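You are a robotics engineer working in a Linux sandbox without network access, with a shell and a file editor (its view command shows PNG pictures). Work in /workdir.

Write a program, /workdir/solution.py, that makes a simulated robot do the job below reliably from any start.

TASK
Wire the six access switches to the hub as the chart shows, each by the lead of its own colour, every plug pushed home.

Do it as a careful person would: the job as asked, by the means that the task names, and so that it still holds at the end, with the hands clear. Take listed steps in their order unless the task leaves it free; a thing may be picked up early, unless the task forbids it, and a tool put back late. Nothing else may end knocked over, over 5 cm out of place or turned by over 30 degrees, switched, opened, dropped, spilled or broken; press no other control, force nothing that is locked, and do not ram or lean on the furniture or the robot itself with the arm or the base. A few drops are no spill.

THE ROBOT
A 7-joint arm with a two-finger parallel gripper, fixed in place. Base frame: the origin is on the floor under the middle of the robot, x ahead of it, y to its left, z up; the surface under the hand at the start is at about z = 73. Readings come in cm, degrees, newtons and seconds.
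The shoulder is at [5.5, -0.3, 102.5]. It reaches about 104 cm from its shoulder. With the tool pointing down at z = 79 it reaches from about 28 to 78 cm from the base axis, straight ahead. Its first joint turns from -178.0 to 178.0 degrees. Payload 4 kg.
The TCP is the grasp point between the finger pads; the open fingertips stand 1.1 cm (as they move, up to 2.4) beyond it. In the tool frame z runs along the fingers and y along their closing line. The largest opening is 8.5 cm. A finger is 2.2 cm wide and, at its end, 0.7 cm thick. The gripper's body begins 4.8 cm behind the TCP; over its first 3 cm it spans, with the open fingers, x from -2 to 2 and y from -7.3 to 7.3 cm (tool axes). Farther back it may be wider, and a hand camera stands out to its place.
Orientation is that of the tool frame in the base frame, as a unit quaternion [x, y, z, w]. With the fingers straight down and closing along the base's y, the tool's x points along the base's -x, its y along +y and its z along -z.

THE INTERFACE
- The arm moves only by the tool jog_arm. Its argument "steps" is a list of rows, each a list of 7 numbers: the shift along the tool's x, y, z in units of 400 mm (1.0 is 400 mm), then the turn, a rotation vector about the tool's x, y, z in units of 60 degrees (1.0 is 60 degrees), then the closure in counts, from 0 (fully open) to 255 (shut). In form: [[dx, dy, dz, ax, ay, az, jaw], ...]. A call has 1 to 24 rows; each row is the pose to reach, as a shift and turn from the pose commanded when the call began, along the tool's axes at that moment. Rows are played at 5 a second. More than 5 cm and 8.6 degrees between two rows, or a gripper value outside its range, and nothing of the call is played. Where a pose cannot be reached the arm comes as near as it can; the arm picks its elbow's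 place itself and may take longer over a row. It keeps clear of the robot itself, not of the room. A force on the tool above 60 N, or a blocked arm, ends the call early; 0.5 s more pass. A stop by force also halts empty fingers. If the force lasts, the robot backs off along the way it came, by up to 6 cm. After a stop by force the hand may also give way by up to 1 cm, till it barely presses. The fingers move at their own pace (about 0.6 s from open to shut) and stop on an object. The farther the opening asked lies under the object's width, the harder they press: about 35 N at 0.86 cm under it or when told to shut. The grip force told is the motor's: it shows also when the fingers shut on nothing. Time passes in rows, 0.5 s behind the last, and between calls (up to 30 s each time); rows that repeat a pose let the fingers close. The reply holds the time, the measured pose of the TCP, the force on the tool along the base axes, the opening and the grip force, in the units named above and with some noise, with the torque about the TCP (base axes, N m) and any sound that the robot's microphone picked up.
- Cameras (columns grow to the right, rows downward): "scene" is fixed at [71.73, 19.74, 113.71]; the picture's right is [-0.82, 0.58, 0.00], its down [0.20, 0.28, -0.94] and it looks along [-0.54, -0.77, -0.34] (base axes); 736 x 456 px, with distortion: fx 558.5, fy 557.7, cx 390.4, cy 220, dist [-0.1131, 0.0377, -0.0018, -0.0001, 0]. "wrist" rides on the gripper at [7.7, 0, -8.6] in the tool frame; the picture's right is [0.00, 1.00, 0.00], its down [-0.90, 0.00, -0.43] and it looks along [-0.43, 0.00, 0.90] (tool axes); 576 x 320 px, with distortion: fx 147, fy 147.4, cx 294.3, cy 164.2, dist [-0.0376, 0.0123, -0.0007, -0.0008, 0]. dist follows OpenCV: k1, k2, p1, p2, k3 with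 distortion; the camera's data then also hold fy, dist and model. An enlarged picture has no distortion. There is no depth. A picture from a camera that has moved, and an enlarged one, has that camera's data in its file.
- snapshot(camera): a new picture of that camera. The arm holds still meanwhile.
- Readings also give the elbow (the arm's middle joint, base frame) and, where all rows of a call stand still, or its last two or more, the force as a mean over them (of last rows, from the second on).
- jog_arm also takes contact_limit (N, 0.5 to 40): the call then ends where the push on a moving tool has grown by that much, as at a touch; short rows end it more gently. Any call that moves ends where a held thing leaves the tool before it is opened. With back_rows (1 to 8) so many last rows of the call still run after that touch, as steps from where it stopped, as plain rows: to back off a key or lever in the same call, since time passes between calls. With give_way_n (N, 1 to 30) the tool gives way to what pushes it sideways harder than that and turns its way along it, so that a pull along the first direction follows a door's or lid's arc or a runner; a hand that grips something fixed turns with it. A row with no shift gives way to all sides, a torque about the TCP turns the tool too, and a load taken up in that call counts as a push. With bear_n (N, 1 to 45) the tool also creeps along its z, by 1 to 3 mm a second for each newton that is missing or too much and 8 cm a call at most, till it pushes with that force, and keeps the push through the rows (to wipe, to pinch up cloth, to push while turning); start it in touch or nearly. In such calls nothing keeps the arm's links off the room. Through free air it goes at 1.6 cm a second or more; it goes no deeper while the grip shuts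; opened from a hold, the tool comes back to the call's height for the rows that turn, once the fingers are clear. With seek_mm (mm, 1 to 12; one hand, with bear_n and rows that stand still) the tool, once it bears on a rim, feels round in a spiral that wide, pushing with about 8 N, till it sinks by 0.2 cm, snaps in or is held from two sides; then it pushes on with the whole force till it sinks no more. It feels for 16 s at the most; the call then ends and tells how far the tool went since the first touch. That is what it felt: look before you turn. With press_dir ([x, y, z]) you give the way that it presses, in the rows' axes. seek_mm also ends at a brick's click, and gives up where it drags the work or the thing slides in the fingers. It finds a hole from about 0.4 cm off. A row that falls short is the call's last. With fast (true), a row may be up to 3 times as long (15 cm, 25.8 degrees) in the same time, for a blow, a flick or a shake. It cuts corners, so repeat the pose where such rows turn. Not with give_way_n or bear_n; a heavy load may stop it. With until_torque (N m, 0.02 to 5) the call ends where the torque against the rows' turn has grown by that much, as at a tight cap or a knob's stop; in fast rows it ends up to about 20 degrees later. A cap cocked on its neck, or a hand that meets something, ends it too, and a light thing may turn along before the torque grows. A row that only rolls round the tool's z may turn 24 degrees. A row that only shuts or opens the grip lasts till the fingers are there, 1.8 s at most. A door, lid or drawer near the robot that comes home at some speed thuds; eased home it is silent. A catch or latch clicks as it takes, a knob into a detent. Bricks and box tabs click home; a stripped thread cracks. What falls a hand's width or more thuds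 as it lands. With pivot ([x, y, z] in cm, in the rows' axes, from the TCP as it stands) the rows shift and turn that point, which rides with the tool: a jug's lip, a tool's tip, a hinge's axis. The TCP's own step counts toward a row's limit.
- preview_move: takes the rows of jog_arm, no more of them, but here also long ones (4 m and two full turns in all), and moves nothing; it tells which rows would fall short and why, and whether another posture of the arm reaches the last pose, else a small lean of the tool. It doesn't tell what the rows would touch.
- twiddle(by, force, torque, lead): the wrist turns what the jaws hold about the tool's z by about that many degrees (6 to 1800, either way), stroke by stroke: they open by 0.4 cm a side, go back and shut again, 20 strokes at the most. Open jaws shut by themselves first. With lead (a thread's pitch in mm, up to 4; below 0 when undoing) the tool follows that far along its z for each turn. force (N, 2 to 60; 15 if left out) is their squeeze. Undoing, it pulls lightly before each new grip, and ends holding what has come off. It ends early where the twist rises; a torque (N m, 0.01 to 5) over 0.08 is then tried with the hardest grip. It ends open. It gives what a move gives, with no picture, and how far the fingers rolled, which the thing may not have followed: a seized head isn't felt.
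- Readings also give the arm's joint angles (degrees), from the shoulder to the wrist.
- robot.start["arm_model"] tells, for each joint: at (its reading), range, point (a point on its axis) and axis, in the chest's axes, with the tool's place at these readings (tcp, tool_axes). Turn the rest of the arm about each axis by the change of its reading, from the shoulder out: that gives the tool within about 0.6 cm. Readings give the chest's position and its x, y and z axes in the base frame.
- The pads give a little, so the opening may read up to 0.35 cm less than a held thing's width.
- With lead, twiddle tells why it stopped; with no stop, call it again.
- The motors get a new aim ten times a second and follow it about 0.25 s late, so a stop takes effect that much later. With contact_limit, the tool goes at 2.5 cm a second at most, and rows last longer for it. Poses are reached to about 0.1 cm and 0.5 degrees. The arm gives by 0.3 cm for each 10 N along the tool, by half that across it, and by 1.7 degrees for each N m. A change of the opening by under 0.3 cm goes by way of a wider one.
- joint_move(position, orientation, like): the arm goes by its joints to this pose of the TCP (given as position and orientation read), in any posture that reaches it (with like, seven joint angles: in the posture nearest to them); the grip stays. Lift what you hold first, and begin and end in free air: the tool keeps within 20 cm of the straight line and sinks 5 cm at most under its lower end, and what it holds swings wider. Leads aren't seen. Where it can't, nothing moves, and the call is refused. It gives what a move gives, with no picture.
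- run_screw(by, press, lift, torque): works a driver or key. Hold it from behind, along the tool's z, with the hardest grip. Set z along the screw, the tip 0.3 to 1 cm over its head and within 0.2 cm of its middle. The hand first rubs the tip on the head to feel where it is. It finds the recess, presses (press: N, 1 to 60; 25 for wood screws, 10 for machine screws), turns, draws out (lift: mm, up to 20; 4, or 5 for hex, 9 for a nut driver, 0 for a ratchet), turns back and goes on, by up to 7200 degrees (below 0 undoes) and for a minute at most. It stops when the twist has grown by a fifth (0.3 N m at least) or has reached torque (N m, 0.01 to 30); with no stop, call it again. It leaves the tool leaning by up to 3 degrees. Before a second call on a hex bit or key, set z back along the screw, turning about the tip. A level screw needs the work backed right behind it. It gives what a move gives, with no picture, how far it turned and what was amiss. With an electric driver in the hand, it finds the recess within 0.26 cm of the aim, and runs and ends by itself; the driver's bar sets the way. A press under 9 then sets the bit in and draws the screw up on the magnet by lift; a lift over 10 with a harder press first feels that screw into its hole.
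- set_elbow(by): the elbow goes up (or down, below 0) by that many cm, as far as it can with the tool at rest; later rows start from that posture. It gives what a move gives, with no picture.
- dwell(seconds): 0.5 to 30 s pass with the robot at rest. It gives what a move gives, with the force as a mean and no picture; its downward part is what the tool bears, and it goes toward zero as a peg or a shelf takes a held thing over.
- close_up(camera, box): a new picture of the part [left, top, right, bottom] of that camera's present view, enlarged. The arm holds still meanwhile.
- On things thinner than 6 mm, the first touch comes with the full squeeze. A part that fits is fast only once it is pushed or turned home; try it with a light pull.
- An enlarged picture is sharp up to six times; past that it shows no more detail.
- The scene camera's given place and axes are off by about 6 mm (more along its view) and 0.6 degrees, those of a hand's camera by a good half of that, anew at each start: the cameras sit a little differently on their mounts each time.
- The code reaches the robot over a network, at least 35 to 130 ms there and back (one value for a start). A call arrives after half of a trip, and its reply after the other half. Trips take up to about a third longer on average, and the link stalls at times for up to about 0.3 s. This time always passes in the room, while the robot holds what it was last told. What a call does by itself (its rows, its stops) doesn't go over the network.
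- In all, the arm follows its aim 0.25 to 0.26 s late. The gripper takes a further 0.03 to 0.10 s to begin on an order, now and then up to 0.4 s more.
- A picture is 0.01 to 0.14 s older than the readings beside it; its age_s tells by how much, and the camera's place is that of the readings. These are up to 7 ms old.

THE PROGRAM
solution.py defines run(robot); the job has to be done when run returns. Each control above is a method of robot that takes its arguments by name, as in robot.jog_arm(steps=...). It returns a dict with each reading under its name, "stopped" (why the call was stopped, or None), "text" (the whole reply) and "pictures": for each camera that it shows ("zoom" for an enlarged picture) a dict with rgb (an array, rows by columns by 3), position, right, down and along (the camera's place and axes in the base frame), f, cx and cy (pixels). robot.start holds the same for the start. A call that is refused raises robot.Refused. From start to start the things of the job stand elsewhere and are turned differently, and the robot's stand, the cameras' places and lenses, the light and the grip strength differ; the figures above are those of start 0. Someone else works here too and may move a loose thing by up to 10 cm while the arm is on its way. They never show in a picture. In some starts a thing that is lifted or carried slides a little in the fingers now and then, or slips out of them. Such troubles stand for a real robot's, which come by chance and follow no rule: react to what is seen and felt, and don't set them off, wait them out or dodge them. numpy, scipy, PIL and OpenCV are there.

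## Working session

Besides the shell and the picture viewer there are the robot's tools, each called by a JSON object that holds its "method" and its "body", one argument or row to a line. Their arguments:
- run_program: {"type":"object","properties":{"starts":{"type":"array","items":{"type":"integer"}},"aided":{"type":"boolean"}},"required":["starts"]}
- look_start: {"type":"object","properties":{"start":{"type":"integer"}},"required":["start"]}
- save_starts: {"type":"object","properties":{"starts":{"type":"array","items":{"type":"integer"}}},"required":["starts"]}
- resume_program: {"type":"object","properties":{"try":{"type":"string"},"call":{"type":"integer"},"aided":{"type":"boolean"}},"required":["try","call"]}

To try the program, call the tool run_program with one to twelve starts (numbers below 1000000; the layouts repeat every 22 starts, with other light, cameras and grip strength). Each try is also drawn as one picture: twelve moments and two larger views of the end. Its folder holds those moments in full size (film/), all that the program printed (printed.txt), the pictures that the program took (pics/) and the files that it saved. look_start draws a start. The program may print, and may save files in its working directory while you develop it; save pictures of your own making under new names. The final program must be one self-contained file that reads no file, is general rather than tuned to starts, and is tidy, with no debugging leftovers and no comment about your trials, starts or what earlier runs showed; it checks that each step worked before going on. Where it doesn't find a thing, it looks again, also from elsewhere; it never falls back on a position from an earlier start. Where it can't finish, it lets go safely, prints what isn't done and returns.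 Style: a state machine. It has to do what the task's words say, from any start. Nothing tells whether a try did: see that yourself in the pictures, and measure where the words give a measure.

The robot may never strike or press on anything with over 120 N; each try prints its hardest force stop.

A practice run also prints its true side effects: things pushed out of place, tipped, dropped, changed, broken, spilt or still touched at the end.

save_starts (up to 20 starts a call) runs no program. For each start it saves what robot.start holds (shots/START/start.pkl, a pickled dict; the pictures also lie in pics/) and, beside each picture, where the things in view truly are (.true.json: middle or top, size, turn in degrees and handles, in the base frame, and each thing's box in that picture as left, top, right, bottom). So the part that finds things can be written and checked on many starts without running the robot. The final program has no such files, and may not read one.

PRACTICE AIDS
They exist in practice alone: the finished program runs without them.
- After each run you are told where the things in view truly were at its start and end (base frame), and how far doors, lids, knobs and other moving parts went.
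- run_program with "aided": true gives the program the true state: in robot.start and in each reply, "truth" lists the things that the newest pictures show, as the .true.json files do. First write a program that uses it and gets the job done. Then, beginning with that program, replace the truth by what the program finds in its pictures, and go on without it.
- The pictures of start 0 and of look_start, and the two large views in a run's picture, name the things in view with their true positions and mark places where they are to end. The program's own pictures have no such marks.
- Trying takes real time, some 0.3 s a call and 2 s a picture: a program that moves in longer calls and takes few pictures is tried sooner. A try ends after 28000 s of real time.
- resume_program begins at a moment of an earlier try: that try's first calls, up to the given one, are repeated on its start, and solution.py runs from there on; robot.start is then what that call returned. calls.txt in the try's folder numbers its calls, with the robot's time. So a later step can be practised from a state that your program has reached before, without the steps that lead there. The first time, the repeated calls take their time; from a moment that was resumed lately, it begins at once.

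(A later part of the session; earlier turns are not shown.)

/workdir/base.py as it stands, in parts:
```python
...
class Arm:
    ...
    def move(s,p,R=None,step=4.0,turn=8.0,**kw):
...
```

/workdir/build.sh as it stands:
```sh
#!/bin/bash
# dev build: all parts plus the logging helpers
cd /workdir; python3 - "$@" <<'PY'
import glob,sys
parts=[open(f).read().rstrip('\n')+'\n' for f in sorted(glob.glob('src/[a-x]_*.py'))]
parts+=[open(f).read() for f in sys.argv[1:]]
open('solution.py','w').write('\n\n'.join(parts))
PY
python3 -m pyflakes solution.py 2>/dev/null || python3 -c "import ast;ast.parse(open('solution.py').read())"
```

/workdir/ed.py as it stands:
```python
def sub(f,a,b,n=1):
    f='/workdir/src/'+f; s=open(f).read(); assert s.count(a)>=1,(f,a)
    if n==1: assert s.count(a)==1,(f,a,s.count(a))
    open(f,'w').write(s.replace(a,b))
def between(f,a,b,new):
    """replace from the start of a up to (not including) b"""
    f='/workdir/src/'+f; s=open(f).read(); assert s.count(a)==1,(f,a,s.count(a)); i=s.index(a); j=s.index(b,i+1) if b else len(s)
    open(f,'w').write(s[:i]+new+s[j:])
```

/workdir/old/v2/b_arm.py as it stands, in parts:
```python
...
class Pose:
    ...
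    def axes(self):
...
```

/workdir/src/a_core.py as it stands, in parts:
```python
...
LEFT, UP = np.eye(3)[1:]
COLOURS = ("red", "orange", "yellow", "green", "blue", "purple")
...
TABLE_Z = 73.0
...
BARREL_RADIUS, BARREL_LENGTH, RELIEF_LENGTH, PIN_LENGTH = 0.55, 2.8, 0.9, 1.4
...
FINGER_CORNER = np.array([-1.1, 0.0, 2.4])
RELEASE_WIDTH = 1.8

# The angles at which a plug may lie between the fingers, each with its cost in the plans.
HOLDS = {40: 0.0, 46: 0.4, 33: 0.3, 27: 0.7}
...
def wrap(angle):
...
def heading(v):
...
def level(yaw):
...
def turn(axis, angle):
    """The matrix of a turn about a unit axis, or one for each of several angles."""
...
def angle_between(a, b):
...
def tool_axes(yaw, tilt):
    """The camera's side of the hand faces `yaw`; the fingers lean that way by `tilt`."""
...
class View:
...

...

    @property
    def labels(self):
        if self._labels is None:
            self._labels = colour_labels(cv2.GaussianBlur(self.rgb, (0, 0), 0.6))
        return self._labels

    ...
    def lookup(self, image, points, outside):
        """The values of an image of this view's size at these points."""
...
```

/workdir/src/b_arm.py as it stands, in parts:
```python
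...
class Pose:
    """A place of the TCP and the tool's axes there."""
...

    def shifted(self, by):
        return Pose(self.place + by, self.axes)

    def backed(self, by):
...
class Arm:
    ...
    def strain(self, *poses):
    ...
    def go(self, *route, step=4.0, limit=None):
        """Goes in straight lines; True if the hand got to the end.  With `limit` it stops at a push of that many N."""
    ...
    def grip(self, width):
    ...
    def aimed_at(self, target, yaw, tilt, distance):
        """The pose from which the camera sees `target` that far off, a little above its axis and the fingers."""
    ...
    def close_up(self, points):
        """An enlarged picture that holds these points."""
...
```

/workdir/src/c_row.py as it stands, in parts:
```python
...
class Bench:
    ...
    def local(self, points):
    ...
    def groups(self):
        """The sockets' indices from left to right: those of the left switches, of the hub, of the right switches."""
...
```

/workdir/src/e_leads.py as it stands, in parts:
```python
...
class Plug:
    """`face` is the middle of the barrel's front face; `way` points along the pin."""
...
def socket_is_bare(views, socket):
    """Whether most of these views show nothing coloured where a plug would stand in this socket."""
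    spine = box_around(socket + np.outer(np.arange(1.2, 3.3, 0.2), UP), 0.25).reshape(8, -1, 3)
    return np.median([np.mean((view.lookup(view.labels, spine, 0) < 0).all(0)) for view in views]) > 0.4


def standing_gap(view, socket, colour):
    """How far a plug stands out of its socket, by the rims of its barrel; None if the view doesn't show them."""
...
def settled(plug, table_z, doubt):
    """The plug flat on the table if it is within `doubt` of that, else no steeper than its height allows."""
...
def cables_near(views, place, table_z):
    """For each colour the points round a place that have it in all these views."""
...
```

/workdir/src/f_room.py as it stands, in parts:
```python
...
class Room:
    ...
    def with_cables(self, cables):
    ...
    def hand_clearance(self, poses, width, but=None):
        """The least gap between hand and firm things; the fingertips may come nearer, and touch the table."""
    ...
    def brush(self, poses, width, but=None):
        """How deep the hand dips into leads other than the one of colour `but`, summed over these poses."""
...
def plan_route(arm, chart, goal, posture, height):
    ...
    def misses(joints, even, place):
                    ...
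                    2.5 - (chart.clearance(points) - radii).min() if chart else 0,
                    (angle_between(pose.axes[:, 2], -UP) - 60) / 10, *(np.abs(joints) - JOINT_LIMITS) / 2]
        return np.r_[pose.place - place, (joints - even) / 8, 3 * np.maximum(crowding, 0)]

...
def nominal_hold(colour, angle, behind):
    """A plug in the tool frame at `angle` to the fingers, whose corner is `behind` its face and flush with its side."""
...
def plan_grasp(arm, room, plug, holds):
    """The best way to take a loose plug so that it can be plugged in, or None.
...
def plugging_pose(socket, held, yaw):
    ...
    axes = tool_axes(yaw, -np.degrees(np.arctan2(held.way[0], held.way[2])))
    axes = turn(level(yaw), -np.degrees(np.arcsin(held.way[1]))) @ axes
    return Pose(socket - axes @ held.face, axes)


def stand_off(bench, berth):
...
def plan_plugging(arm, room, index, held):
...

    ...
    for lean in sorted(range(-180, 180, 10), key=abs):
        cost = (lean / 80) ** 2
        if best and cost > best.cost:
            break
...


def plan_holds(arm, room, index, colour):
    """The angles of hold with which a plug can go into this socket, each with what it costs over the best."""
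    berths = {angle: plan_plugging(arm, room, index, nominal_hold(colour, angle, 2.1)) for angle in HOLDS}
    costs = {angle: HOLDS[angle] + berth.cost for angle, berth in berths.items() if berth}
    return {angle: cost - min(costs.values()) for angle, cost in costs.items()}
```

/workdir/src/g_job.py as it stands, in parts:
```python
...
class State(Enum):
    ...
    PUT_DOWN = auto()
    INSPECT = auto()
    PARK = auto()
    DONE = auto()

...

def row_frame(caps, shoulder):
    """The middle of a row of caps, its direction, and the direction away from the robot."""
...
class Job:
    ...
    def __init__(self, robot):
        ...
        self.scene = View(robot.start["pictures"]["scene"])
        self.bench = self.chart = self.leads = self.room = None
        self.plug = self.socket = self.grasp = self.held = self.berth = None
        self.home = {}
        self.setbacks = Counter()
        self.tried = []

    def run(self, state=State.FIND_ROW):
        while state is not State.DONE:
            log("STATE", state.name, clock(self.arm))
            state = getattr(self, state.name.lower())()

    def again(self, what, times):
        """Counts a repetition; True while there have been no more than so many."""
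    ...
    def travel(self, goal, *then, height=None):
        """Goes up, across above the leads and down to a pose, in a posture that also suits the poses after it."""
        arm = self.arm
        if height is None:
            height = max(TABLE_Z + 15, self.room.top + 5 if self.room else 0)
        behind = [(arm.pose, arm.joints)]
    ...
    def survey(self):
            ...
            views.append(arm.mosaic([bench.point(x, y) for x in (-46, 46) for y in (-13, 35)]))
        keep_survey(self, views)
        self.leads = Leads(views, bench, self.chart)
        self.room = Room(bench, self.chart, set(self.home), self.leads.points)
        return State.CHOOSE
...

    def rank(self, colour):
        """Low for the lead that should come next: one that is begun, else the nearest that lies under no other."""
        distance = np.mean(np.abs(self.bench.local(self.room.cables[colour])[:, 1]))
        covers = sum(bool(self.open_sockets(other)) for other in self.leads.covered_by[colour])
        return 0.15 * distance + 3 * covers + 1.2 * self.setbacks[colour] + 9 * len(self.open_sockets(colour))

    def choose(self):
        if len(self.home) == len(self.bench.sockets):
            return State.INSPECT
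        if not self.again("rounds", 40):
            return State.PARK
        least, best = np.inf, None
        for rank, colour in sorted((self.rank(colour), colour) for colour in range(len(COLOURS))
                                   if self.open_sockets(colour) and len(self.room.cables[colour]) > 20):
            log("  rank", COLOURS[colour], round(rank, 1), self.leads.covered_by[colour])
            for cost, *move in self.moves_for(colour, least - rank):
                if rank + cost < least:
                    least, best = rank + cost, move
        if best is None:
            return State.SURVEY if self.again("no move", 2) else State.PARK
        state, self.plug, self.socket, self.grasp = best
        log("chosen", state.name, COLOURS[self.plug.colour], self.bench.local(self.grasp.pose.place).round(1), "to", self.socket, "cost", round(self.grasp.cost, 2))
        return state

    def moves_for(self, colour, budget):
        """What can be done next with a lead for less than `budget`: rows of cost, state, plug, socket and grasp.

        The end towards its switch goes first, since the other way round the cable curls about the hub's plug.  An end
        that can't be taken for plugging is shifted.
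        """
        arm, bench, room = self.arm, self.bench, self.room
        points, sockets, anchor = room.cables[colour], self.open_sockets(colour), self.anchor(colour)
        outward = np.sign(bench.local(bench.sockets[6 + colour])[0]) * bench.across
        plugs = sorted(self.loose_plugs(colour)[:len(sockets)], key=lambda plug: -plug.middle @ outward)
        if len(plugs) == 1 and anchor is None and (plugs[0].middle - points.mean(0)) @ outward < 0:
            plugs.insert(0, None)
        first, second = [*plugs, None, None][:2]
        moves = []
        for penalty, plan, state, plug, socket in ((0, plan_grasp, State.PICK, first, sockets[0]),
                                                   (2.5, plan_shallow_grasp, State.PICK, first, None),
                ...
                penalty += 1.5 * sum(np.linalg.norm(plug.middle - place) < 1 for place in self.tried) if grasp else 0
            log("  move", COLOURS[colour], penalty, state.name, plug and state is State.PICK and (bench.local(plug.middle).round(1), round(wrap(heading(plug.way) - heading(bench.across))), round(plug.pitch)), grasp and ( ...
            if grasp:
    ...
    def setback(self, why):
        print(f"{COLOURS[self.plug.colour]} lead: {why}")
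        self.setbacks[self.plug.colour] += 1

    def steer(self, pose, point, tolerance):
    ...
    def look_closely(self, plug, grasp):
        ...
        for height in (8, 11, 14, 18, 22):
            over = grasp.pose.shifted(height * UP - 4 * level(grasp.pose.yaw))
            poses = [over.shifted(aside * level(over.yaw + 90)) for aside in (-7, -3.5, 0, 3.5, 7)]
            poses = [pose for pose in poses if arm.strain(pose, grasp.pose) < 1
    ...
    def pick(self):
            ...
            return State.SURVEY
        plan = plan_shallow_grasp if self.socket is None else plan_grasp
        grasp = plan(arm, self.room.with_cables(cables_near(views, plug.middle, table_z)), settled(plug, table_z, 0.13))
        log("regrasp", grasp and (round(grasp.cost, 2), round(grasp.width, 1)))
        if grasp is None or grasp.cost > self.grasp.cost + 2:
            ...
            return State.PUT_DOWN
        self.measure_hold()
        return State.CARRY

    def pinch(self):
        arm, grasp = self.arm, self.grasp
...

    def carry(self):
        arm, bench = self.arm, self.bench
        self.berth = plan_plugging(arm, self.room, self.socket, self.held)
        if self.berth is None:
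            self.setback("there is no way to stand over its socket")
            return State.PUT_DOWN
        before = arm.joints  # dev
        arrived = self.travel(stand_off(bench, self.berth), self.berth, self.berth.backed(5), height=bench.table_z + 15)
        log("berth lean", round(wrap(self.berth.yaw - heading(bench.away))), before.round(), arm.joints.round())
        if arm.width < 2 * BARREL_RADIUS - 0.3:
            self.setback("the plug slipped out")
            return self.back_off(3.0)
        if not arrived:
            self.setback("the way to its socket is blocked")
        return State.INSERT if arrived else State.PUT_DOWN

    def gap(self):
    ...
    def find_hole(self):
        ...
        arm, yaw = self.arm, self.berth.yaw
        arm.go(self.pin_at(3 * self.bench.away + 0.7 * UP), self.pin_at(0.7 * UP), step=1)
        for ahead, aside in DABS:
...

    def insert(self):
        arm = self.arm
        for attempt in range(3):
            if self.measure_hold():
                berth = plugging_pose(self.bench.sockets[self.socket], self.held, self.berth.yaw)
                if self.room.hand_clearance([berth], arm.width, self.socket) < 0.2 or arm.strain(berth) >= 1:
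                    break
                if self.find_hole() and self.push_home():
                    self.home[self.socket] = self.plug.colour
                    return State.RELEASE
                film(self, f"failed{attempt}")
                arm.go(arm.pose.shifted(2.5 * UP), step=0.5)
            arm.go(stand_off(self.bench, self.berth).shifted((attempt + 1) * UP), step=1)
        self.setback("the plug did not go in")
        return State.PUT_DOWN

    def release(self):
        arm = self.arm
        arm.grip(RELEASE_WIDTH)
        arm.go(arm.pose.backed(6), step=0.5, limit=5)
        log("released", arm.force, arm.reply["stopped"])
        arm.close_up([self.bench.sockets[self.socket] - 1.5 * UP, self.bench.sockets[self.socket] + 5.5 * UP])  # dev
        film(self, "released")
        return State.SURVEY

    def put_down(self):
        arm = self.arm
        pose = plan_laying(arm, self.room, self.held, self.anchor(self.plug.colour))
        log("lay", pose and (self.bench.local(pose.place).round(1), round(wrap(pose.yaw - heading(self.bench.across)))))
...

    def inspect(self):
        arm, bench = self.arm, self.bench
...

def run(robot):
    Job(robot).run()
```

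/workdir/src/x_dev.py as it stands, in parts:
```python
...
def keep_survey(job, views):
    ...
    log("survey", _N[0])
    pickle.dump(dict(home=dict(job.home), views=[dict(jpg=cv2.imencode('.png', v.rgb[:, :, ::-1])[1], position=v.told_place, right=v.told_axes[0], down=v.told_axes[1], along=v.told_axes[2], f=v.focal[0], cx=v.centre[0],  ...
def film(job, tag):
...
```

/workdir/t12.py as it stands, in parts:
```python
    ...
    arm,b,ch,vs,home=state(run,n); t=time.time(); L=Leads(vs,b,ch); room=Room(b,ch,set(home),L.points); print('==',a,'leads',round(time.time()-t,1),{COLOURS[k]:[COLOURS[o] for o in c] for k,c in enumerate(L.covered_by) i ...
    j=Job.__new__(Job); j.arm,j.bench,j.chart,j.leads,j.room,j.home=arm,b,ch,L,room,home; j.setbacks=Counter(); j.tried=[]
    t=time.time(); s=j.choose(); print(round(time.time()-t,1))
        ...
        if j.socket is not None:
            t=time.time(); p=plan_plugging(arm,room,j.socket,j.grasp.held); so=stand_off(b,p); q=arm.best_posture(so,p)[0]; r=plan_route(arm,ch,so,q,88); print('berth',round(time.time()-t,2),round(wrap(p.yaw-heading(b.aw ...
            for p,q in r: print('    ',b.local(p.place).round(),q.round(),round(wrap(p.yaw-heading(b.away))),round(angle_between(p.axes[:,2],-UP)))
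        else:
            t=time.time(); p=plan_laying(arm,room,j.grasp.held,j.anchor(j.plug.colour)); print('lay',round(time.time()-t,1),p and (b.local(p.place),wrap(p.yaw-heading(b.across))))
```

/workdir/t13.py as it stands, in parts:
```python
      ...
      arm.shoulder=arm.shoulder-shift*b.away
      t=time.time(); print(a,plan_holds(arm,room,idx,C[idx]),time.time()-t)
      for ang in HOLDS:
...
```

```bash
cd /workdir && python3 - <<'E'
from ed import *
f='f_room.py'
sub(f,'turn(level(yaw), -np.degrees(np.arcsin(held.way[1])))','turn(level(yaw), np.degrees(np.arcsin(held.way[1])))')
sub(f,'cost = (lean / 80) ** 2\n','cost = (lean / (50 if index < 6 else 75)) ** 2\n')
f='e_leads.py'
sub(f,'''"""Whether most of these views show nothing coloured''','''"""Whether one of these views shows nothing coloured''')
sub(f,'return np.median([np.mean((view.lookup(view.labels, spine, 0) < 0).all(0)) for view in views]) > 0.4','return any(np.mean((view.lookup(view.labels, spine, 0) < 0).all(0)) > 0.6 for view in views)')
f='f_room.py'
sub(f,'''def plan_holds(arm, room, index, colour):
    """The angles of hold with which a plug can go into this socket, each with what it costs over the best."""
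    berths = {angle: plan_plugging(arm, room, index, nominal_hold(colour, angle, 2.1)) for angle in HOLDS}
    costs = {angle: HOLDS[angle] + berth.cost for angle, berth in berths.items() if berth}
    return {angle: cost - min(costs.values()) for angle, cost in costs.items()}
''','''def plan_berths(arm, room, index, colour):
    """For each angle of hold with which a plug can go into this socket, the best pose of the hand."""
    berths = {angle: plan_plugging(arm, room, index, nominal_hold(colour, angle, 2.1)) for angle in HOLDS}
    return {angle: berth for angle, berth in berths.items() if berth}


def hold_costs(berths):
    """What each angle of hold costs more than the best of them."""
    costs = {angle: HOLDS[angle] + berth.cost for angle, berth in berths.items()}
    return {angle: cost - min(costs.values()) for angle, cost in costs.items()}
''')
f='b_arm.py'
sub(f,'''    def shifted(self, by):''','''    @property
    def tilt(self):
        return angle_between(self.axes[:, 2], -UP)

    def shifted(self, by):''')
sub('f_room.py','(angle_between(pose.axes[:, 2], -UP) - 60) / 10','(pose.tilt - 65) / 10')

f='g_job.py'
sub(f,'''    INSPECT = auto()
''','''    INSPECT = auto()
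    SEAT = auto()
''')
between(f,'        self.bench = self.chart = self.leads','    def again','''        self.bench = self.chart = self.leads = self.room = None
        self.colour = self.plug = self.socket = self.grasp = self.held = self.berth = None
        self.plugged, self.doubtful, self.checked = {}, set(), set()
        self.setbacks = Counter()
        self.tried = []

    def run(self, state=State.FIND_ROW):
        while state is not State.DONE:
            log("STATE", state.name, clock(self.arm))
            state = getattr(self, state.name.lower())()

''')
sub(f,'self.home','self.plugged',n=0)
sub(f,'''        keep_survey(self, views)
''','''        keep_survey(self, views)
        self.doubtful = {index for index in self.plugged if socket_is_bare(views, bench.sockets[index])}
''')
between(f,'    def rank','    def moves_for','''    def rank(self, colour):
        """Low for the lead that should come next: one that is begun, else the nearest that lies under no other.

        A lead whose sockets are close together waits, as its slack may fall over other sockets.
        """
        bench = self.bench
        distance = np.mean(np.abs(bench.local(self.room.cables[colour])[:, 1]))
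        covers = sum(bool(self.open_sockets(other)) for other in self.leads.covered_by[colour])
        slack = np.linalg.norm(bench.sockets[6 + colour] - bench.sockets[self.chart.wiring[colour]]) < 11
        return 0.15 * distance + 3 * covers + 2.8 * slack + 1.2 * self.setbacks[colour] \\
            + 9 * len(self.open_sockets(colour))

    def choose(self):
        if len(self.plugged) == len(self.bench.sockets):
            self.doubtful = set(self.plugged)
        if self.doubtful - self.checked:
            return State.INSPECT
        if len(self.plugged) == len(self.bench.sockets) or not self.again("rounds", 70):
            return State.PARK
        least, best = np.inf, None
        for rank, colour in sorted((self.rank(colour), colour) for colour in range(len(COLOURS))
                                   if self.open_sockets(colour) and len(self.room.cables[colour]) > 20):
            log("  rank", COLOURS[colour], round(rank, 1), self.leads.covered_by[colour])
            for cost, *move in self.moves_for(colour, least - rank):
                if rank + cost < least:
                    least, best, self.colour = rank + cost, move, colour
        if best is None:
            return State.SURVEY if self.again("no move", 2) else State.PARK
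        state, self.plug, self.socket, self.grasp = best
        log("chosen", state.name, COLOURS[self.colour], self.bench.local(self.grasp.pose.place).round(1), "to", self.socket, "cost", round(self.grasp.cost, 2), "tilt", round(self.grasp.pose.tilt))
        return state

    def plan_pick(self, room, plug, socket):
        """The best grasp of a plug for this socket; with no socket, for shifting it."""
        if socket is None:
            return plan_shallow_grasp(self.arm, room, plug)
        return plan_grasp(self.arm, room, plug, hold_costs(plan_berths(self.arm, room, socket, plug.colour)))

''')
between(f,'        for penalty, plan, state, plug, socket in','            log("  move"','''        for penalty, state, plug, socket in ((0, State.PICK, first, sockets[0]), (2.5, State.PICK, first, None),
                                             (3, State.PINCH, first, None), (8, State.PICK, second, sockets[-1])):
            if penalty >= min([budget, *(move[0] for move in moves)]):
                break
            if state is State.PINCH:
                grasp = plan_pinch(arm, room, colour, self.cable_from(colour, plug, outward)[:22], self.tried)
            else:
                grasp = plug and self.plan_pick(room, plug, socket)
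                penalty += 1.5 * sum(np.linalg.norm(plug.middle - place) < 1 for place in self.tried) if grasp else 0
''')
sub(f,'''        print(f"{COLOURS[self.plug.colour]} lead: {why}")
        self.setbacks[self.plug.colour] += 1
''','''        print(f"{COLOURS[self.colour]} lead: {why}")
        self.setbacks[self.colour] += 1
''')
sub(f,'''            over = grasp.pose.shifted(height * UP - 4 * level(grasp.pose.yaw))
''','''            back = max((height + 13) * np.tan(np.radians(grasp.pose.tilt - 29)) - 4, 4)
            over = grasp.pose.shifted(height * UP - back * level(grasp.pose.yaw))
''')
sub(f,'''        arm = self.arm
        if abs(arm.width - grasp.width) > 0.15:''','''        arm = self.arm
        self.checked.clear()
        if abs(arm.width - grasp.width) > 0.15:''')
sub(f,'''        plan = plan_shallow_grasp if self.socket is None else plan_grasp
        grasp = plan(arm, self.room.with_cables(cables_near(views, plug.middle, table_z)), settled(plug, table_z, 0.13))
''','''        room = self.room.with_cables(cables_near(views, plug.middle, table_z))
        grasp = self.plan_pick(room, settled(plug, table_z, 0.13), self.socket)
''')
sub(f,'(round(grasp.cost, 2), round(grasp.width, 1)))','(float(round(grasp.cost, 2)), float(round(grasp.width, 1)), round(grasp.pose.tilt)))')
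sub(f,'''        self.measure_hold()
        return State.CARRY
''','''        self.measure_hold()
        self.setbacks["attempts"] = 0
        return State.CARRY
''')
between(f,'    def carry','    def gap','''    def carry(self):
        arm, bench = self.arm, self.bench
        berth = plan_plugging(arm, self.room, self.socket, self.held)
        if berth is None or not self.again("attempts", 3):
            self.setback("the plug did not go in" if berth else "there is no way to stand over its socket")
            return State.PUT_DOWN
        self.berth = berth.pose
        waiting = stand_off(bench, self.berth).shifted((self.setbacks["attempts"] - 1) * UP)
        arrived = self.travel(waiting, self.berth, self.berth.backed(5), height=bench.table_z + 15)
        log("berth lean", round(wrap(self.berth.yaw - heading(bench.away))), "tilt", round(self.berth.tilt), "cost", round(berth.cost, 2), arm.joints.round())
        if arm.width < 2 * BARREL_RADIUS - 0.3:
            self.setback("the plug slipped out")
            return self.back_off(3.0)
        return State.INSERT if arrived else State.CARRY

''')
sub(f,'arm.go(self.pin_at(3 * self.bench.away + 0.7 * UP)','arm.go(self.pin_at(2.5 * self.bench.away + 0.7 * UP)')
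between(f,'    def insert','    def put_down','''    def insert(self):
        arm = self.arm
        if not self.measure_hold():
            return State.CARRY
        berth = plugging_pose(self.bench.sockets[self.socket], self.held, self.berth.yaw)
        if self.room.hand_clearance([berth], arm.width, self.socket) < 0.15 or arm.strain(berth) >= 1:
            log("berth unfit")
            return State.CARRY
        if self.find_hole() and self.push_home():
            self.plugged[self.socket] = self.colour
            return State.RELEASE
        film(self, f"failed{self.setbacks['attempts']}")
        arm.go(arm.pose.shifted(2.5 * UP), step=0.5)
        return State.CARRY

    def release(self):
        arm = self.arm
        arm.grip(RELEASE_WIDTH)
        arm.go(arm.pose.backed(6), step=0.5, limit=5)
        socket = self.bench.sockets[self.socket]  # dev
        log("released", arm.force, arm.reply["stopped"], "gap", standing_gap(arm.close_up([socket - 1.5 * UP, socket + 5.5 * UP]), socket, self.colour))
        film(self, "released")
        return State.SURVEY

''')
sub(f,'self.anchor(self.plug.colour))','self.anchor(self.colour))')
between(f,'    def inspect','def run(robot)','''    def measure_gaps(self, group):
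        """How far the plugs in these sockets stand out; one that no view shows well is left out."""
        arm, bench, gaps = self.arm, self.bench, {}
        target = bench.sockets[group].mean(0) + 2 * UP
        stations = []
        for lean, tilt in product(range(-120, 121, 15), (-35, -25, -10)):
            pose = arm.aimed_at(target, heading(bench.away) + lean, tilt, 24)
            if arm.strain(pose) < 0.9 and self.room.hand_clearance([pose], arm.width) > 2:
                stations.append((abs(lean) / 40 + (tilt + 35) / 15 + 5 * self.room.brush([pose], arm.width), pose))
        for _ in range(4):
            if len(gaps) == len(group) or not stations:
                break
            pose = min(stations, key=lambda station: station[0])[1]
            stations = [station for station in stations if abs(wrap(station[1].yaw - pose.yaw)) > 20]
            if not self.travel(pose):
                continue
            for index in set(group) - set(gaps):
                socket = bench.sockets[index]
                gap = standing_gap(arm.close_up([socket - 1.5 * UP, socket + 5.5 * UP]), socket, self.plugged[index])
                if gap is not None:
                    gaps[index] = gap
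            log("inspect", round(wrap(pose.yaw - heading(bench.away))), round(pose.tilt), {int(k): round(float(g), 2) for k, g in gaps.items()})
        return gaps

    def inspect(self):
        for group in self.bench.groups():
            group = [index for index in group if index in self.doubtful - self.checked]
            gaps = self.measure_gaps(group) if group else {}
            for index in group:
                if gaps.get(index, np.inf) > SEATED_GAP and self.again(("seat", index), 2 if index in gaps else 1):
                    self.socket, self.colour = index, self.plugged[index]
                    self.plug = Plug(self.colour, self.bench.sockets[index] + gaps.get(index, 0) * UP, -UP)
                    return State.SEAT
                self.checked.add(index)
        return State.CHOOSE

    def seat(self):
        """Takes hold of a plug that stands out of its socket, or that is not seen there, and pushes it."""
        arm = self.arm
        berths = plan_berths(arm, self.room, self.socket, self.colour)
        if not berths:
            return State.CHOOSE
        berth = min(berths.values(), key=lambda berth: berth.cost)
        self.held = berth.held
        self.berth = plugging_pose(self.plug.face, self.held, berth.pose.yaw)
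        self.checked.clear()
        arm.grip(RELEASE_WIDTH)
        if not self.travel(self.berth.backed(6), self.berth):
            return State.SURVEY
        self.steer(self.berth.backed(2), FINGER_CORNER, 0.1)
        if arm.go(self.berth, step=0.4, limit=4):
            arm.grip(0)
            log("seat", self.socket, self.gap(), arm.width)
            if arm.width < 2 * BARREL_RADIUS - 0.3:
                self.setback("a plug has come out")
                del self.plugged[self.socket]
            else:
                self.push_home()
        return State.RELEASE

    def park(self):
        arm = self.arm
        bearing = heading((self.bench.origin if self.bench else arm.pose.place) - arm.shoulder)
        self.travel(Pose(np.r_[(arm.shoulder + 40 * level(bearing))[:2], TABLE_Z + 34], tool_axes(bearing, 0)))
        log("home", sorted(self.plugged))
        print(f"{len(self.plugged)} home")
        return State.DONE


''')
sub('a_core.py','RELEASE_WIDTH = 1.8\n','RELEASE_WIDTH = 1.8\nSEATED_GAP = 0.11\n')
sub('x_dev.py','job.home','job.plugged')
E
sed -i 's/j.room,j.home=/j.room,j.plugged=/; s/j.tried=\[\]/j.tried=[]; j.doubtful=set(); j.checked=set()/; s/j.socket,j.grasp.held); so/j.socket,j.grasp.held).pose; so/; s/j.plug.colour/j.colour/' t12.py
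sed -i 's/plan_holds(arm,room,idx,C\[idx\])/hold_costs(plan_berths(arm,room,idx,C[idx]))/' t13.py
./build.sh; python3 t13.py | cut -c1-400; python3 t12.py 015_start7:2 015_start7:3 015_start7:13 015_start7:19 015_start0:3 015_start0:12
```

```text
015_start0 []
015_start6 [(4, [], [8])]
015_start7 [(11, [], [5]), (13, [], [3]), (15, [], [2]), (16, [10], []), (17, [10], []), (18, [10], []), (19, [10], []), (20, [10], []), (21, [10], []), (22, [10], []), (23, [10], []), (24, [10], []), (25, [10], []), (26, [10], []), (27, [10], []), (28, [10], []), (29, [10], []), (30, [10], []), (31, [10], []), (32, [10], []), (33, [10], []), (34, [10], []), (35, [10], []), (36, [10], []), (37, [1
Plug(colour=0, face=array([0., 0., 0.]), way=array([ 0.,  0., -1.]), score=0.0)
== 015_start7:2 leads 1.9 {'orange': ['red'], 'green': ['red', 'orange']}
  rank red 10.2 set()
  move red 0 PICK (array([ 5.1, 14.3,  0.5]), 16, 0) None
  move red 2.5 PICK (array([ 5.1, 14.3,  0.5]), 16, 0) (1.7, 2.3)
  move red 3 PINCH False (1.3, 1.94)
  rank blue 20.6 set()
  rank purple 21.0 set()
  rank yellow 22.3 set()
  rank orange 23.0 {0}
  rank green 28.4 {0, 1}
chosen PICK red [ 5.1 14.3  2.8] to None cost 2.3 tilt 0
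1.8
route 0.04 4 [-69.  58.  -0.  50.   0.  72. -51.]
lay 0.3 (array([-9. , 24. ,  2.8]), 20.0)
== 015_start7:3 leads 2.0 {'orange': ['red'], 'yellow': ['red', 'orange'], 'purple': ['red']}
  rank red 11.5 set()
  move red 0 PICK (array([-7.3, 27.7,  0.5]), 21, 0) None
  move red 2.5 PICK (array([-7.3, 27.7,  0.5]), 21, 0) None
  move red 3 PINCH False (2.2, 0.36)
  rank blue 20.6 set()
  rank green 22.4 set()
  rank orange 23.0 {0}
  rank purple 24.0 {0}
  rank yellow 28.3 {0, 1}
chosen PINCH red [-11.8  25.9   2.6] to None cost 0.36 tilt 25
0.8
route 0.05 5 [-43.  60.  -0.  51.  26.  60. -76.]
lay 0.2 (array([-9.359, 22.777,  2.79 ]), 20.0)
== 015_start7:13 leads 1.1 {'blue': ['green']}
  rank blue 10.5 {3}
  move blue 0.0 PICK (array([-13.6,  17.7,   0.5]), 140, 0) (2.5, 0.58)
  rank purple 21.0 set()
  rank yellow 22.4 set()
chosen PICK blue [-11.8  16.2   2.2] to 2 cost 0.58 tilt 57
0.2
route 0.07 7 [-102.   66.  -45.   86.  -30.   36.  111.]
berth 0.07 10
     [-12.  16.  15.] [-104.   62.  -47.   87.  -31.   38.  111.] 51 59
     [-9. 12. 15.] [-92.  55. -32.  71. -16.  62.  83.] 53 40
     [-5.  8. 16.] [-73.  53. -15.  56.   0.  85.  52.] 35 17
     [-2.  4. 15.] [-58.  63.   0.  41.  13. 105.  23.] 10 32
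     [-2.  4. 10.] [-59.  67.  -0.  41.  13. 102.  23.] 10 33
== 015_start7:19 leads 0.7 {'red': ['orange'], 'green': ['blue'], 'purple': ['orange', 'blue']}
  rank yellow 11.2 set()
  move yellow 0.0 PICK (array([ 6.7, 24.5,  0.5]), 38, 0) (2.5, 0.22)
chosen PICK yellow [ 4.9 23.1  2.1] to 3 cost 0.22 tilt 63
0.2
route 0.05 5 [ -74.   68.  -44.   91.  128.   73. -130.]
berth 0.15 0
     [ 5. 23. 15.] [ -75.   64.  -45.   92.  127.   75. -130.] -53 65
     [ 4. 19. 16.] [ -69.   61.  -44.   83.  106.   80. -104.] -56 58
     [ 4. 16. 16.] [-67.  59. -42.  72.  84.  84. -77.] -51 46
     [ 3. 12. 17.] [-68.  57. -38.  60.  62.  89. -46.] -32 33
     [ 2.  8. 16.] [-70.  59. -31.  50.  42.  95. -17.] -14 24
     [ 2.  4. 15.] [-71.  61. -22.  44.  26. 102.  11.] 0 26
     [ 2.  4. 10.] [-72.  66. -22.  44.  26. 100.  11.] 0 27
== 015_start0:3 leads 2.1 {'green': ['blue']}
  rank blue 10.8 set()
  move blue 0 PICK (array([-10.8,  16.1,   0.5]), 157, 0) None
  move blue 2.5 PICK (array([-10.8,  16.1,   0.5]), 157, 0) (2.3, 2.36)
  move blue 3 PINCH False (2.2, 0.16)
  rank orange 19.1 set()
  rank red 20.5 set()
  rank purple 21.7 set()
  rank yellow 21.9 set()
  rank green 25.7 {4}
chosen PINCH blue [-6.7 14.2  2.6] to None cost 0.16 tilt 25
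1.3
route 0.12 8 [-81.  46. -14.  86. -20.  47.  95.]
lay 0.7 (array([-8.881, 20.   ,  2.79 ]), -180.0)
== 015_start0:12 leads 1.3 {'green': ['red']}
  rank purple 21.7 set()
  move purple 0 PICK (array([16.8, 26.2,  0.5]), 2, 0) None
  move purple 2.5 PICK (array([16.8, 26.2,  0.5]), 2, 0) None
  move purple 3 PINCH False None
  move purple 8.0 PICK (array([-29.4,  23.2,   0.5]), -178, 0) (2.5, 0.28)
  rank yellow 21.9 set()
  move yellow 0 PICK (array([-22.2,  25.3,   0.5]), -175, 0) None
  move yellow 2.5 PICK (array([-22.2,  25.3,   0.5]), -175, 0) (1.7, 2.59)
  move yellow 3 PINCH False None
chosen PICK yellow [-22.2  25.3   2.8] to None cost 2.59 tilt 0
3.2
route 0.06 7 [-48.  59. -11.  49.  10.  73.  89.]
lay 0.3 (array([-21. ,  14. ,   2.8]), -180.0)
```

```bash
cd /workdir && python3 - <<'E'
from ed import *
f='g_job.py'
between(f,'    def inspect','    def seat','''    def inspect(self):
        for group in self.bench.groups():
            group = [index for index in group if index in self.doubtful - self.checked]
            gaps = self.measure_gaps(group) if group else {}
            for index in group:
                if gaps.get(index, np.inf) > SEATED_GAP:
                    if self.again(("seat", index), 2 if index in gaps else 1):
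                        self.socket, self.colour = index, self.plugged[index]
                        self.plug = Plug(self.colour, self.bench.sockets[index] + gaps.get(index, 0) * UP, -UP)
                        return State.SEAT
                    print(f"The plug in {socket_name(index)} was pushed but is not seen to be home.")
                self.checked.add(index)
        return State.CHOOSE

''')
sub(f,'''        print(f"{len(self.plugged)} home")
''','''        missing = [socket_name(index) for index in range(2 * len(COLOURS)) if index not in self.plugged]
        print(f"Not done: no plug in {', '.join(missing)}." if missing else "All six leads are plugged in.")
''')
sub(f,'''def row_frame(''','''def socket_name(index):
    return f"hub socket {index + 1}" if index < 6 else f"the {COLOURS[index - 6]} switch"


def row_frame(''')
E
./build.sh
```

```text
(no output)
```

{"method": "run_program", "body": {
  "starts": [11,5,15,1,13,7,10,21]
}}

```text
start 11: the program ran to its end; ended at 135 s after 115 calls; force stops 0; side effects: none; picture: runs/016_start11/film.png
truly, at the start (base frame, cm): red lead middle [40.7, -46.7, 73.3]; red plug middle [57.2, -30.2, 73.5], turned 46.0 degrees; red plug middle [24.1, -63.1, 73.5], turned 123.0 degrees; yellow lead middle [45.1, -67.7, 73.3]; yellow plug middle [61.6, -51.1, 73.5], turned -44.0 degrees; yellow plug middle [28.6, -84.2, 73.5], turned 134.0 degrees; green lead middle [36.4, -52.9, 73.3]; green plug middle [52.6, -36.2, 73.5], turned -36.0 degrees; green plug middle [20.1, -69.6, 73.5], turned 122.0 degrees; blue lead middle [47.1, -56.6, 73.3]; blue plug middle [63.6, -40.1, 73.5], turned 132.0 degrees; blue plug middle [30.5, -73.0, 73.5], turned -49.0 degrees; orange lead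 middle [41.9, -52.9, 73.3]; orange plug middle [58.9, -36.9, 73.5], turned -7.0 degrees; orange plug middle [24.9, -69.0, 73.5], turned 128.0 degrees; purple lead middle [39.2, -65.1, 73.4]
truly, at the end (base frame, cm): red lead middle [40.7, -46.7, 73.3]; red plug middle [57.2, -30.2, 73.5], turned 46.0 degrees; red plug middle [24.1, -63.1, 73.5], turned 123.0 degrees; yellow lead middle [45.1, -67.7, 73.3]; yellow plug middle [61.6, -51.1, 73.5], turned -44.0 degrees; yellow plug middle [28.6, -84.2, 73.5], turned 134.0 degrees; green lead middle [36.4, -52.9, 73.3]; green plug middle [52.6, -36.2, 73.5], turned -36.0 degrees; green plug middle [20.1, -69.6, 73.5], turned 122.0 degrees; blue lead middle [47.1, -56.6, 73.3]; blue plug middle [63.6, -40.1, 73.5], turned 132.0 degrees; blue plug middle [30.5, -73.0, 73.5], turned -49.0 degrees; orange lead middle [41.9, -52.9, 73.3]; orange plug middle [58.9, -36.9, 73.5], turned -7.0 degrees; orange plug middle [24.9, -69.0, 73.5], turned 128.0 degrees; purple lead middle [39.2, -65.1, 73.4]
Not done: no plug in hub socket 1, hub socket 2, hub socket 3, hub socket 4, hub socket 5, hub socket 6, the red switch, the orange switch, the yellow switch, the green switch, the blue switch, the purple switch.

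start 5: the program ran to its end; ended at 3642 s after 3037 calls; force stops 0; side effects: none; picture: runs/016_start5/film.png
truly, at the start (base frame, cm): red lead middle [41.6, -27.8, 73.7]; red plug middle [50.7, -7.7, 73.6], turned 143.0 degrees; red plug middle [43.7, -49.8, 73.5], turned 18.0 degrees; yellow lead middle [63.1, -14.7, 73.3]; yellow plug middle [62.2, 8.6, 73.5], turned 2.0 degrees; yellow plug middle [63.8, -38.1, 73.5], turned -179.0 degrees; green lead middle [44.6, -18.3, 74.2]; green plug middle [53.5, 2.6, 73.5], turned 172.0 degrees; green plug middle [29.9, -35.4, 74.1], turned -128.0 degrees; blue lead middle [53.4, -28.0, 73.3]; blue plug middle [53.4, -4.6, 73.5], turned 169.0 degrees; blue plug middle [53.4, -51.3, 73.5], turned 9.0 degrees; orange lead middle [47.3, -18.9, 73.4]; orange plug middle [46.6, 4.1, 73.5], turned -10.0 degrees; orange plug middle [49.3, -41.9, 73.5], turned 176.0 degrees; purple lead middle [58.1, -30.4, 73.3]
truly, at the end (base frame, cm): red lead middle [34.9, -7.2, 83.6]; red plug middle [37.5, 9.0, 76.3], turned 117.0 degrees; red plug middle [35.0, -16.9, 76.8], turned 110.0 degrees; yellow lead middle [33.5, -12.7, 86.0]; yellow plug middle [37.5, 1.5, 76.2], turned -170.0 degrees; yellow plug middle [35.0, -23.7, 76.8], turned 60.0 degrees; green lead middle [37.0, -15.2, 77.8]; green plug middle [37.5, -6.0, 76.2], turned -154.0 degrees; green plug middle [35.0, -13.5, 76.8], turned 83.0 degrees; blue lead middle [39.4, -28.3, 77.7]; blue plug middle [35.0, -20.3, 76.8], turned 133.0 degrees; blue plug middle [37.5, -38.0, 76.2], turned 20.0 degrees; orange lead middle [37.7, -31.6, 77.8]; orange plug middle [35.0, -30.5, 76.8], turned 97.0 degrees; orange plug middle [37.5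, -45.5, 76.2], turned 14.0 degrees; purple lead middle [41.4, -36.9, 76.5]
green lead: the fingers did not shut on the plug alone
green lead: there is no room for the fingers
green lead: there is no room for the fingers
green lead: the fingers missed the cable
green lead: the plug is not where it was seen
green lead: the plug is not where it was seen
green lead: a plug has come out
green lead: the plug is not where it was seen
green lead: something is in the fingers' way
green lead: something is in the fingers' way
green lead: there is no room for the fingers
green lead: the plug is not where it was seen
green lead: the plug is not where it was seen
green lead: there is no room for the fingers
green lead: there is no room for the fingers
green lead: the fingers missed the cable
green lead: something is in the fingers' way
green lead: something is in the fingers' way
green lead: something is in the fingers' way
green lead: the fingers missed the cable
green lead: the plug is not where it was seen
green lead: the plug is not where it was seen
green lead: something is in the fingers' way
green lead: something is in the fingers' way
The plug in hub socket 5 was pushed but is not seen to be home.
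The plug in hub socket 5 was pushed but is not seen to be home.
All six leads are plugged in.

start 15: the program ran to its end; ended at 2613 s after 2138 calls; force stops 0; side effects: none; picture: runs/016_start15/film.png
truly, at the start (base frame, cm): red lead middle [38.7, -20.3, 74.3]; red plug middle [55.7, -31.0, 73.5], turned -86.0 degrees; red plug middle [30.4, -2.2, 68.8], turned 51.0 degrees; yellow lead middle [28.1, -62.2, 73.3]; yellow plug middle [45.6, -46.7, 73.5], turned -48.0 degrees; yellow plug middle [10.5, -77.5, 73.5], turned 131.0 degrees; green lead middle [18.3, -46.2, 74.6]; green plug middle [14.5, -26.6, 73.9], turned 32.0 degrees; green plug middle [7.4, -65.0, 73.5], turned 138.0 degrees; blue lead middle [26.6, -55.4, 73.3]; blue plug middle [38.9, -36.1, 73.5], turned 156.0 degrees; blue plug middle [10.6, -72.3, 73.5], turned 90.0 degrees; orange lead middle [31.7, -38.5, 73.3]; orange plug middle [46.5, -20.4, 73.5], turned 131.0 degrees; orange plug middle [16.9, -56.5, 73.5], turned 129.0 degrees; purple lead middle [32.7, -47.1, 73.5]
truly, at the end (base frame, cm): red lead middle [32.5, -9.2, 70.5]; red plug middle [43.5, -16.6, 76.2], turned -106.0 degrees; red plug middle [28.0, -5.7, 50.0], turned 53.0 degrees; yellow lead middle [26.5, -30.0, 80.1]; yellow plug middle [38.2, -21.9, 76.2], turned 132.0 degrees; yellow plug middle [18.6, -38.0, 76.9], turned 14.0 degrees; green lead middle [34.0, -27.5, 78.6]; green plug middle [32.9, -27.2, 76.2], turned -16.0 degrees; green plug middle [25.8, -30.8, 76.9], turned 149.0 degrees; blue lead middle [17.2, -38.6, 80.7]; blue plug middle [21.0, -35.6, 76.8], turned -144.0 degrees; blue plug middle [10.3, -49.8, 76.2], turned -24.0 degrees; orange lead middle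 [13.4, -43.9, 81.1]; orange plug middle [13.8, -42.8, 76.8], turned 31.0 degrees; orange plug middle [5.0, -55.1, 76.2], turned -14.0 degrees; purple lead middle [5.4, -47.0, 85.7]
blue lead: the plug did not go in
blue lead: the plug did not go in
blue lead: the plug did not go in
blue lead: the plug did not go in
blue lead: the plug did not go in
blue lead: the plug did not go in
blue lead: the plug did not go in
blue lead: the plug did not go in
blue lead: the plug did not go in
blue lead: the plug did not go in
blue lead: the plug did not go in
blue lead: there is no room for the fingers
blue lead: there is no room for the fingers
blue lead: there is no room for the fingers
Not done: no plug in hub socket 2.

start 1: the program ran to its end; ended at 1113 s after 919 calls; force stops 0; side effects: none; picture: runs/016_start1/film.png
truly, at the start (base frame, cm): red lead middle [37.5, -53.6, 73.3]; red plug middle [54.5, -38.0, 73.5], turned -43.0 degrees; red plug middle [16.9, -61.9, 73.6], turned 100.0 degrees; yellow lead middle [45.5, -62.2, 73.3]; yellow plug middle [63.1, -46.9, 73.5], turned -49.0 degrees; yellow plug middle [27.8, -77.5, 73.5], turned 130.0 degrees; green lead middle [27.2, -55.2, 73.3]; green plug middle [44.5, -39.6, 73.5], turned -31.0 degrees; green plug middle [9.8, -70.8, 73.5], turned 118.0 degrees; blue lead middle [26.8, -67.9, 73.4]; blue plug middle [45.5, -53.9, 73.5], turned -55.0 degrees; blue plug middle [8.1, -82.0, 73.5], turned 129.0 degrees; orange lead middle [34.2, -52.7, 73.3]; orange plug middle [50.6, -36.0, 73.5], turned 116.0 degrees; orange plug middle [17.8, -69.3, 73.5], turned 123.0 degrees; purple lead middle [34.0, -63.1, 73.3]
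truly, at the end (base frame, cm): red lead middle [33.3, -33.0, 85.2]; red plug middle [47.0, -27.2, 76.2], turned 96.0 degrees; red plug middle [26.9, -43.8, 76.8], turned 95.0 degrees; yellow lead middle [29.5, -38.4, 86.2]; yellow plug middle [41.7, -32.5, 76.2], turned 100.0 degrees; yellow plug middle [22.1, -48.6, 76.8], turned 21.0 degrees; green lead middle [29.1, -38.3, 87.5]; green plug middle [36.4, -37.8, 76.2], turned 172.0 degrees; green plug middle [29.4, -41.4, 76.8], turned -6.0 degrees; blue lead middle [22.6, -51.5, 85.8]; blue plug middle [24.5, -46.2, 76.8], turned 64.0 degrees; blue plug middle [13.8, -60.5, 76.3], turned -6.0 degrees; orange lead middle [8.0, -54.1, 83.0]; orange plug middle [17.3, -53.4, 76.8], turned 87.0 degrees; orange plug middle [8.5, -65.8, 76.2], turned 15.0 degrees; purple lead middle [10.6, -58.2, 86.3]
orange lead: something is in the fingers' way
All six leads are plugged in.

start 13: the program ran to its end; ended at 1138 s after 903 calls; force stops 0; side effects: none; picture: runs/016_start13/film.png
truly, at the start (base frame, cm): red lead middle [52.0, -46.8, 73.5]; red plug middle [57.1, -30.3, 73.5], turned 140.0 degrees; red plug middle [60.7, -44.5, 73.5], turned 158.0 degrees; yellow lead middle [41.2, -66.7, 73.3]; yellow plug middle [56.5, -49.0, 73.5], turned -40.0 degrees; yellow plug middle [25.9, -84.3, 73.5], turned 139.0 degrees; green lead middle [29.6, -53.8, 73.3]; green plug middle [46.1, -37.3, 73.5], turned -48.0 degrees; green plug middle [14.0, -71.2, 73.5], turned 142.0 degrees; blue lead middle [29.1, -64.4, 73.3]; blue plug middle [45.9, -48.1, 73.6], turned -35.0 degrees; blue plug middle [12.1, -80.3, 73.5], turned 121.0 degrees; orange lead middle [38.8, -52.1, 73.4];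 orange plug middle [51.8, -33.1, 73.5], turned 129.0 degrees; orange plug middle [33.4, -73.9, 73.6], turned -51.0 degrees; purple lead middle [38.4, -61.7, 73.3]
truly, at the end (base frame, cm): red lead middle [33.7, -33.2, 85.6]; red plug middle [47.0, -27.2, 76.2], turned 59.0 degrees; red plug middle [26.9, -43.7, 76.8], turned 82.0 degrees; yellow lead middle [28.9, -39.2, 86.0]; yellow plug middle [41.7, -32.5, 76.2], turned 93.0 degrees; yellow plug middle [22.2, -48.6, 76.8], turned 47.0 degrees; green lead middle [29.1, -44.2, 78.9]; green plug middle [36.4, -37.8, 76.2], turned -171.0 degrees; green plug middle [29.4, -41.4, 76.8], turned -30.0 degrees; blue lead middle [15.9, -49.4, 86.2]; blue plug middle [24.5, -46.2, 76.8], turned 66.0 degrees; blue plug middle [13.8, -60.5, 76.2], turned 15.0 degrees; orange lead middle [9.2, -55.0, 85.6]; orange plug middle [17.3, -53.4, 76.8], turned 43.0 degrees; orange plug middle [8.5, -65.8, 76.2], turned 21.0 degrees; purple lead middle [8.1, -58.4, 85.2]
All six leads are plugged in.

start 7: the program ran to its end; ended at 1150 s after 959 calls; force stops 0; side effects: none; picture: runs/016_start7/film.png
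truly, at the start (base frame, cm): red lead middle [36.5, -49.4, 73.4]; red plug middle [51.3, -31.6, 73.5], turned 140.0 degrees; red plug middle [25.0, -69.5, 73.5], turned -23.0 degrees; yellow lead middle [48.3, -63.1, 73.3]; yellow plug middle [65.4, -47.2, 73.5], turned -47.0 degrees; yellow plug middle [31.2, -78.9, 73.5], turned 132.0 degrees; green lead middle [25.6, -60.1, 73.3]; green plug middle [40.3, -42.0, 73.5], turned -39.0 degrees; green plug middle [10.7, -78.2, 73.5], turned 140.0 degrees; blue lead middle [31.3, -64.2, 73.3]; blue plug middle [47.0, -46.9, 73.5], turned 61.0 degrees; blue plug middle [15.7, -81.5, 73.5], turned -31.0 degrees; orange lead middle [32.9, -56.7, 73.3]; orange plug middle [49.4, -40.3, 73.5], turned 132.0 degrees; orange plug middle [16.4, -73.0, 73.5], turned 138.0 degrees; purple lead middle [38.0, -60.9, 73.3]
truly, at the end (base frame, cm): red lead middle [33.3, -33.0, 85.3]; red plug middle [47.0, -27.2, 76.2], turned 62.0 degrees; red plug middle [26.9, -43.7, 76.8], turned 102.0 degrees; yellow lead middle [28.8, -38.6, 85.9]; yellow plug middle [41.8, -32.5, 76.2], turned 96.0 degrees; yellow plug middle [22.2, -48.6, 76.8], turned 31.0 degrees; green lead middle [28.0, -44.8, 78.5]; green plug middle [29.4, -41.4, 76.8], turned -18.0 degrees; blue lead middle [15.3, -48.1, 84.3]; blue plug middle [24.6, -46.2, 76.8], turned 58.0 degrees; blue plug middle [13.8, -60.4, 76.2], turned 10.0 degrees; orange lead middle [8.4, -54.2, 83.7]; orange plug middle [17.3, -53.4, 76.7], turned 59.0 degrees; orange plug middle [8.5, -65.8, 76.2], turned 9.0 degrees; purple lead middle [9.3, -58.1, 85.9]; purple plug middle [19.8, -51.0, 76.8], turned 60.0 degrees
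The plug in hub socket 2 was pushed but is not seen to be home.
All six leads are plugged in.

start 10: the program ran to its end; ended at 975 s after 840 calls; force stops 0; side effects: none; picture: runs/016_start10/film.png
truly, at the start (base frame, cm): red lead middle [40.2, -45.0, 73.3]; red plug middle [56.4, -28.1, 73.5], turned 85.0 degrees; red plug middle [24.0, -61.8, 73.5], turned 118.0 degrees; yellow lead middle [48.0, -52.4, 73.3]; yellow plug middle [66.0, -37.5, 73.5], turned -50.0 degrees; yellow plug middle [30.0, -67.3, 73.5], turned 129.0 degrees; green lead middle [30.6, -43.2, 73.3]; green plug middle [47.3, -26.9, 73.5], turned -20.0 degrees; green plug middle [13.8, -59.4, 73.5], turned 90.0 degrees; blue lead middle [31.6, -54.5, 73.4]; blue plug middle [38.8, -33.0, 73.6], turned -19.0 degrees; blue plug middle [17.4, -72.5, 73.5], turned 134.0 degrees; orange lead middle [32.8, -46.6, 73.3]; orange plug middle [48.8, -29.6, 73.5], turned 128.0 degrees; orange plug middle [16.8, -63.6, 73.5], turned 121.0 degrees; purple lead middle [40.9, -50.6, 73.3]
truly, at the end (base frame, cm): red lead middle [33.5, -26.2, 85.7]; red plug middle [47.0, -20.1, 76.2], turned 107.0 degrees; red plug middle [26.9, -36.7, 76.8], turned 36.0 degrees; yellow lead middle [28.6, -33.0, 85.7]; yellow plug middle [41.7, -25.4, 76.2], turned 112.0 degrees; yellow plug middle [22.2, -41.5, 76.8], turned 32.0 degrees; green lead middle [29.0, -29.4, 86.8]; green plug middle [36.4, -30.7, 76.2], turned 165.0 degrees; green plug middle [29.4, -34.3, 76.8], turned -4.0 degrees; blue lead middle [18.5, -50.6, 78.0]; blue plug middle [24.5, -39.1, 76.8], turned -54.0 degrees; blue plug middle [13.8, -53.4, 76.2], turned -14.0 degrees; orange lead middle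 [8.8, -46.7, 82.4]; orange plug middle [17.3, -46.3, 76.8], turned 50.0 degrees; orange plug middle [8.5, -58.7, 76.2], turned 6.0 degrees; purple lead middle [10.0, -51.4, 86.4]
All six leads are plugged in.

start 21: the program ran to its end; ended at 1118 s after 1018 calls; force stops 0; side effects: none; picture: runs/016_start21/film.png
truly, at the start (base frame, cm): red lead middle [38.7, -43.1, 73.3]; red plug middle [56.6, -28.1, 73.5], turned 66.0 degrees; red plug middle [20.9, -58.1, 73.5], turned 115.0 degrees; yellow lead middle [39.5, -56.3, 73.3]; yellow plug middle [55.9, -39.7, 73.5], turned -44.0 degrees; yellow plug middle [23.1, -72.9, 73.5], turned 135.0 degrees; green lead middle [24.2, -48.4, 73.5]; green plug middle [39.1, -30.6, 73.5], turned 133.0 degrees; green plug middle [11.0, -67.7, 73.5], turned -37.0 degrees; blue lead middle [27.0, -38.9, 73.3]; blue plug middle [43.8, -22.6, 73.5], turned 62.0 degrees; blue plug middle [10.3, -55.1, 73.5], turned -35.0 degrees; orange lead middle [29.2, -43.4, 73.3]; orange plug middle [45.3, -27.1, 73.5], turned 149.0 degrees; orange plug middle [12.0, -58.8, 73.5], turned 137.0 degrees; purple lead middle [35.7, -52.7, 73.3]
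truly, at the end (base frame, cm): red lead middle [30.5, -23.1, 86.3]; red plug middle [43.5, -16.6, 76.2], turned 133.0 degrees; red plug middle [23.4, -33.1, 76.8], turned 14.0 degrees; yellow lead middle [26.5, -32.1, 80.9]; yellow plug middle [38.2, -21.9, 76.2], turned 134.0 degrees; yellow plug middle [18.6, -38.0, 76.8], turned 13.0 degrees; green lead middle [23.0, -33.3, 80.5]; green plug middle [32.9, -27.2, 76.2], turned 127.0 degrees; green plug middle [25.8, -30.8, 76.8], turned 22.0 degrees; blue lead middle [11.7, -37.6, 84.8]; blue plug middle [21.0, -35.5, 76.8], turned 55.0 degrees; blue plug middle [10.2, -49.9, 76.2], turned -24.0 degrees; orange lead middle [9.1, -43.8, 80.7]; orange plug middle [13.8, -42.8, 76.8], turned 36.0 degrees; orange plug middle [5.0, -55.2, 76.2], turned 1.0 degrees; purple lead middle [8.4, -48.0, 81.2]
blue lead: the fingers did not shut on the plug alone
The plug in hub socket 2 was pushed but is not seen to be home.
The plug in hub socket 2 was pushed but is not seen to be home.
All six leads are plugged in.
```

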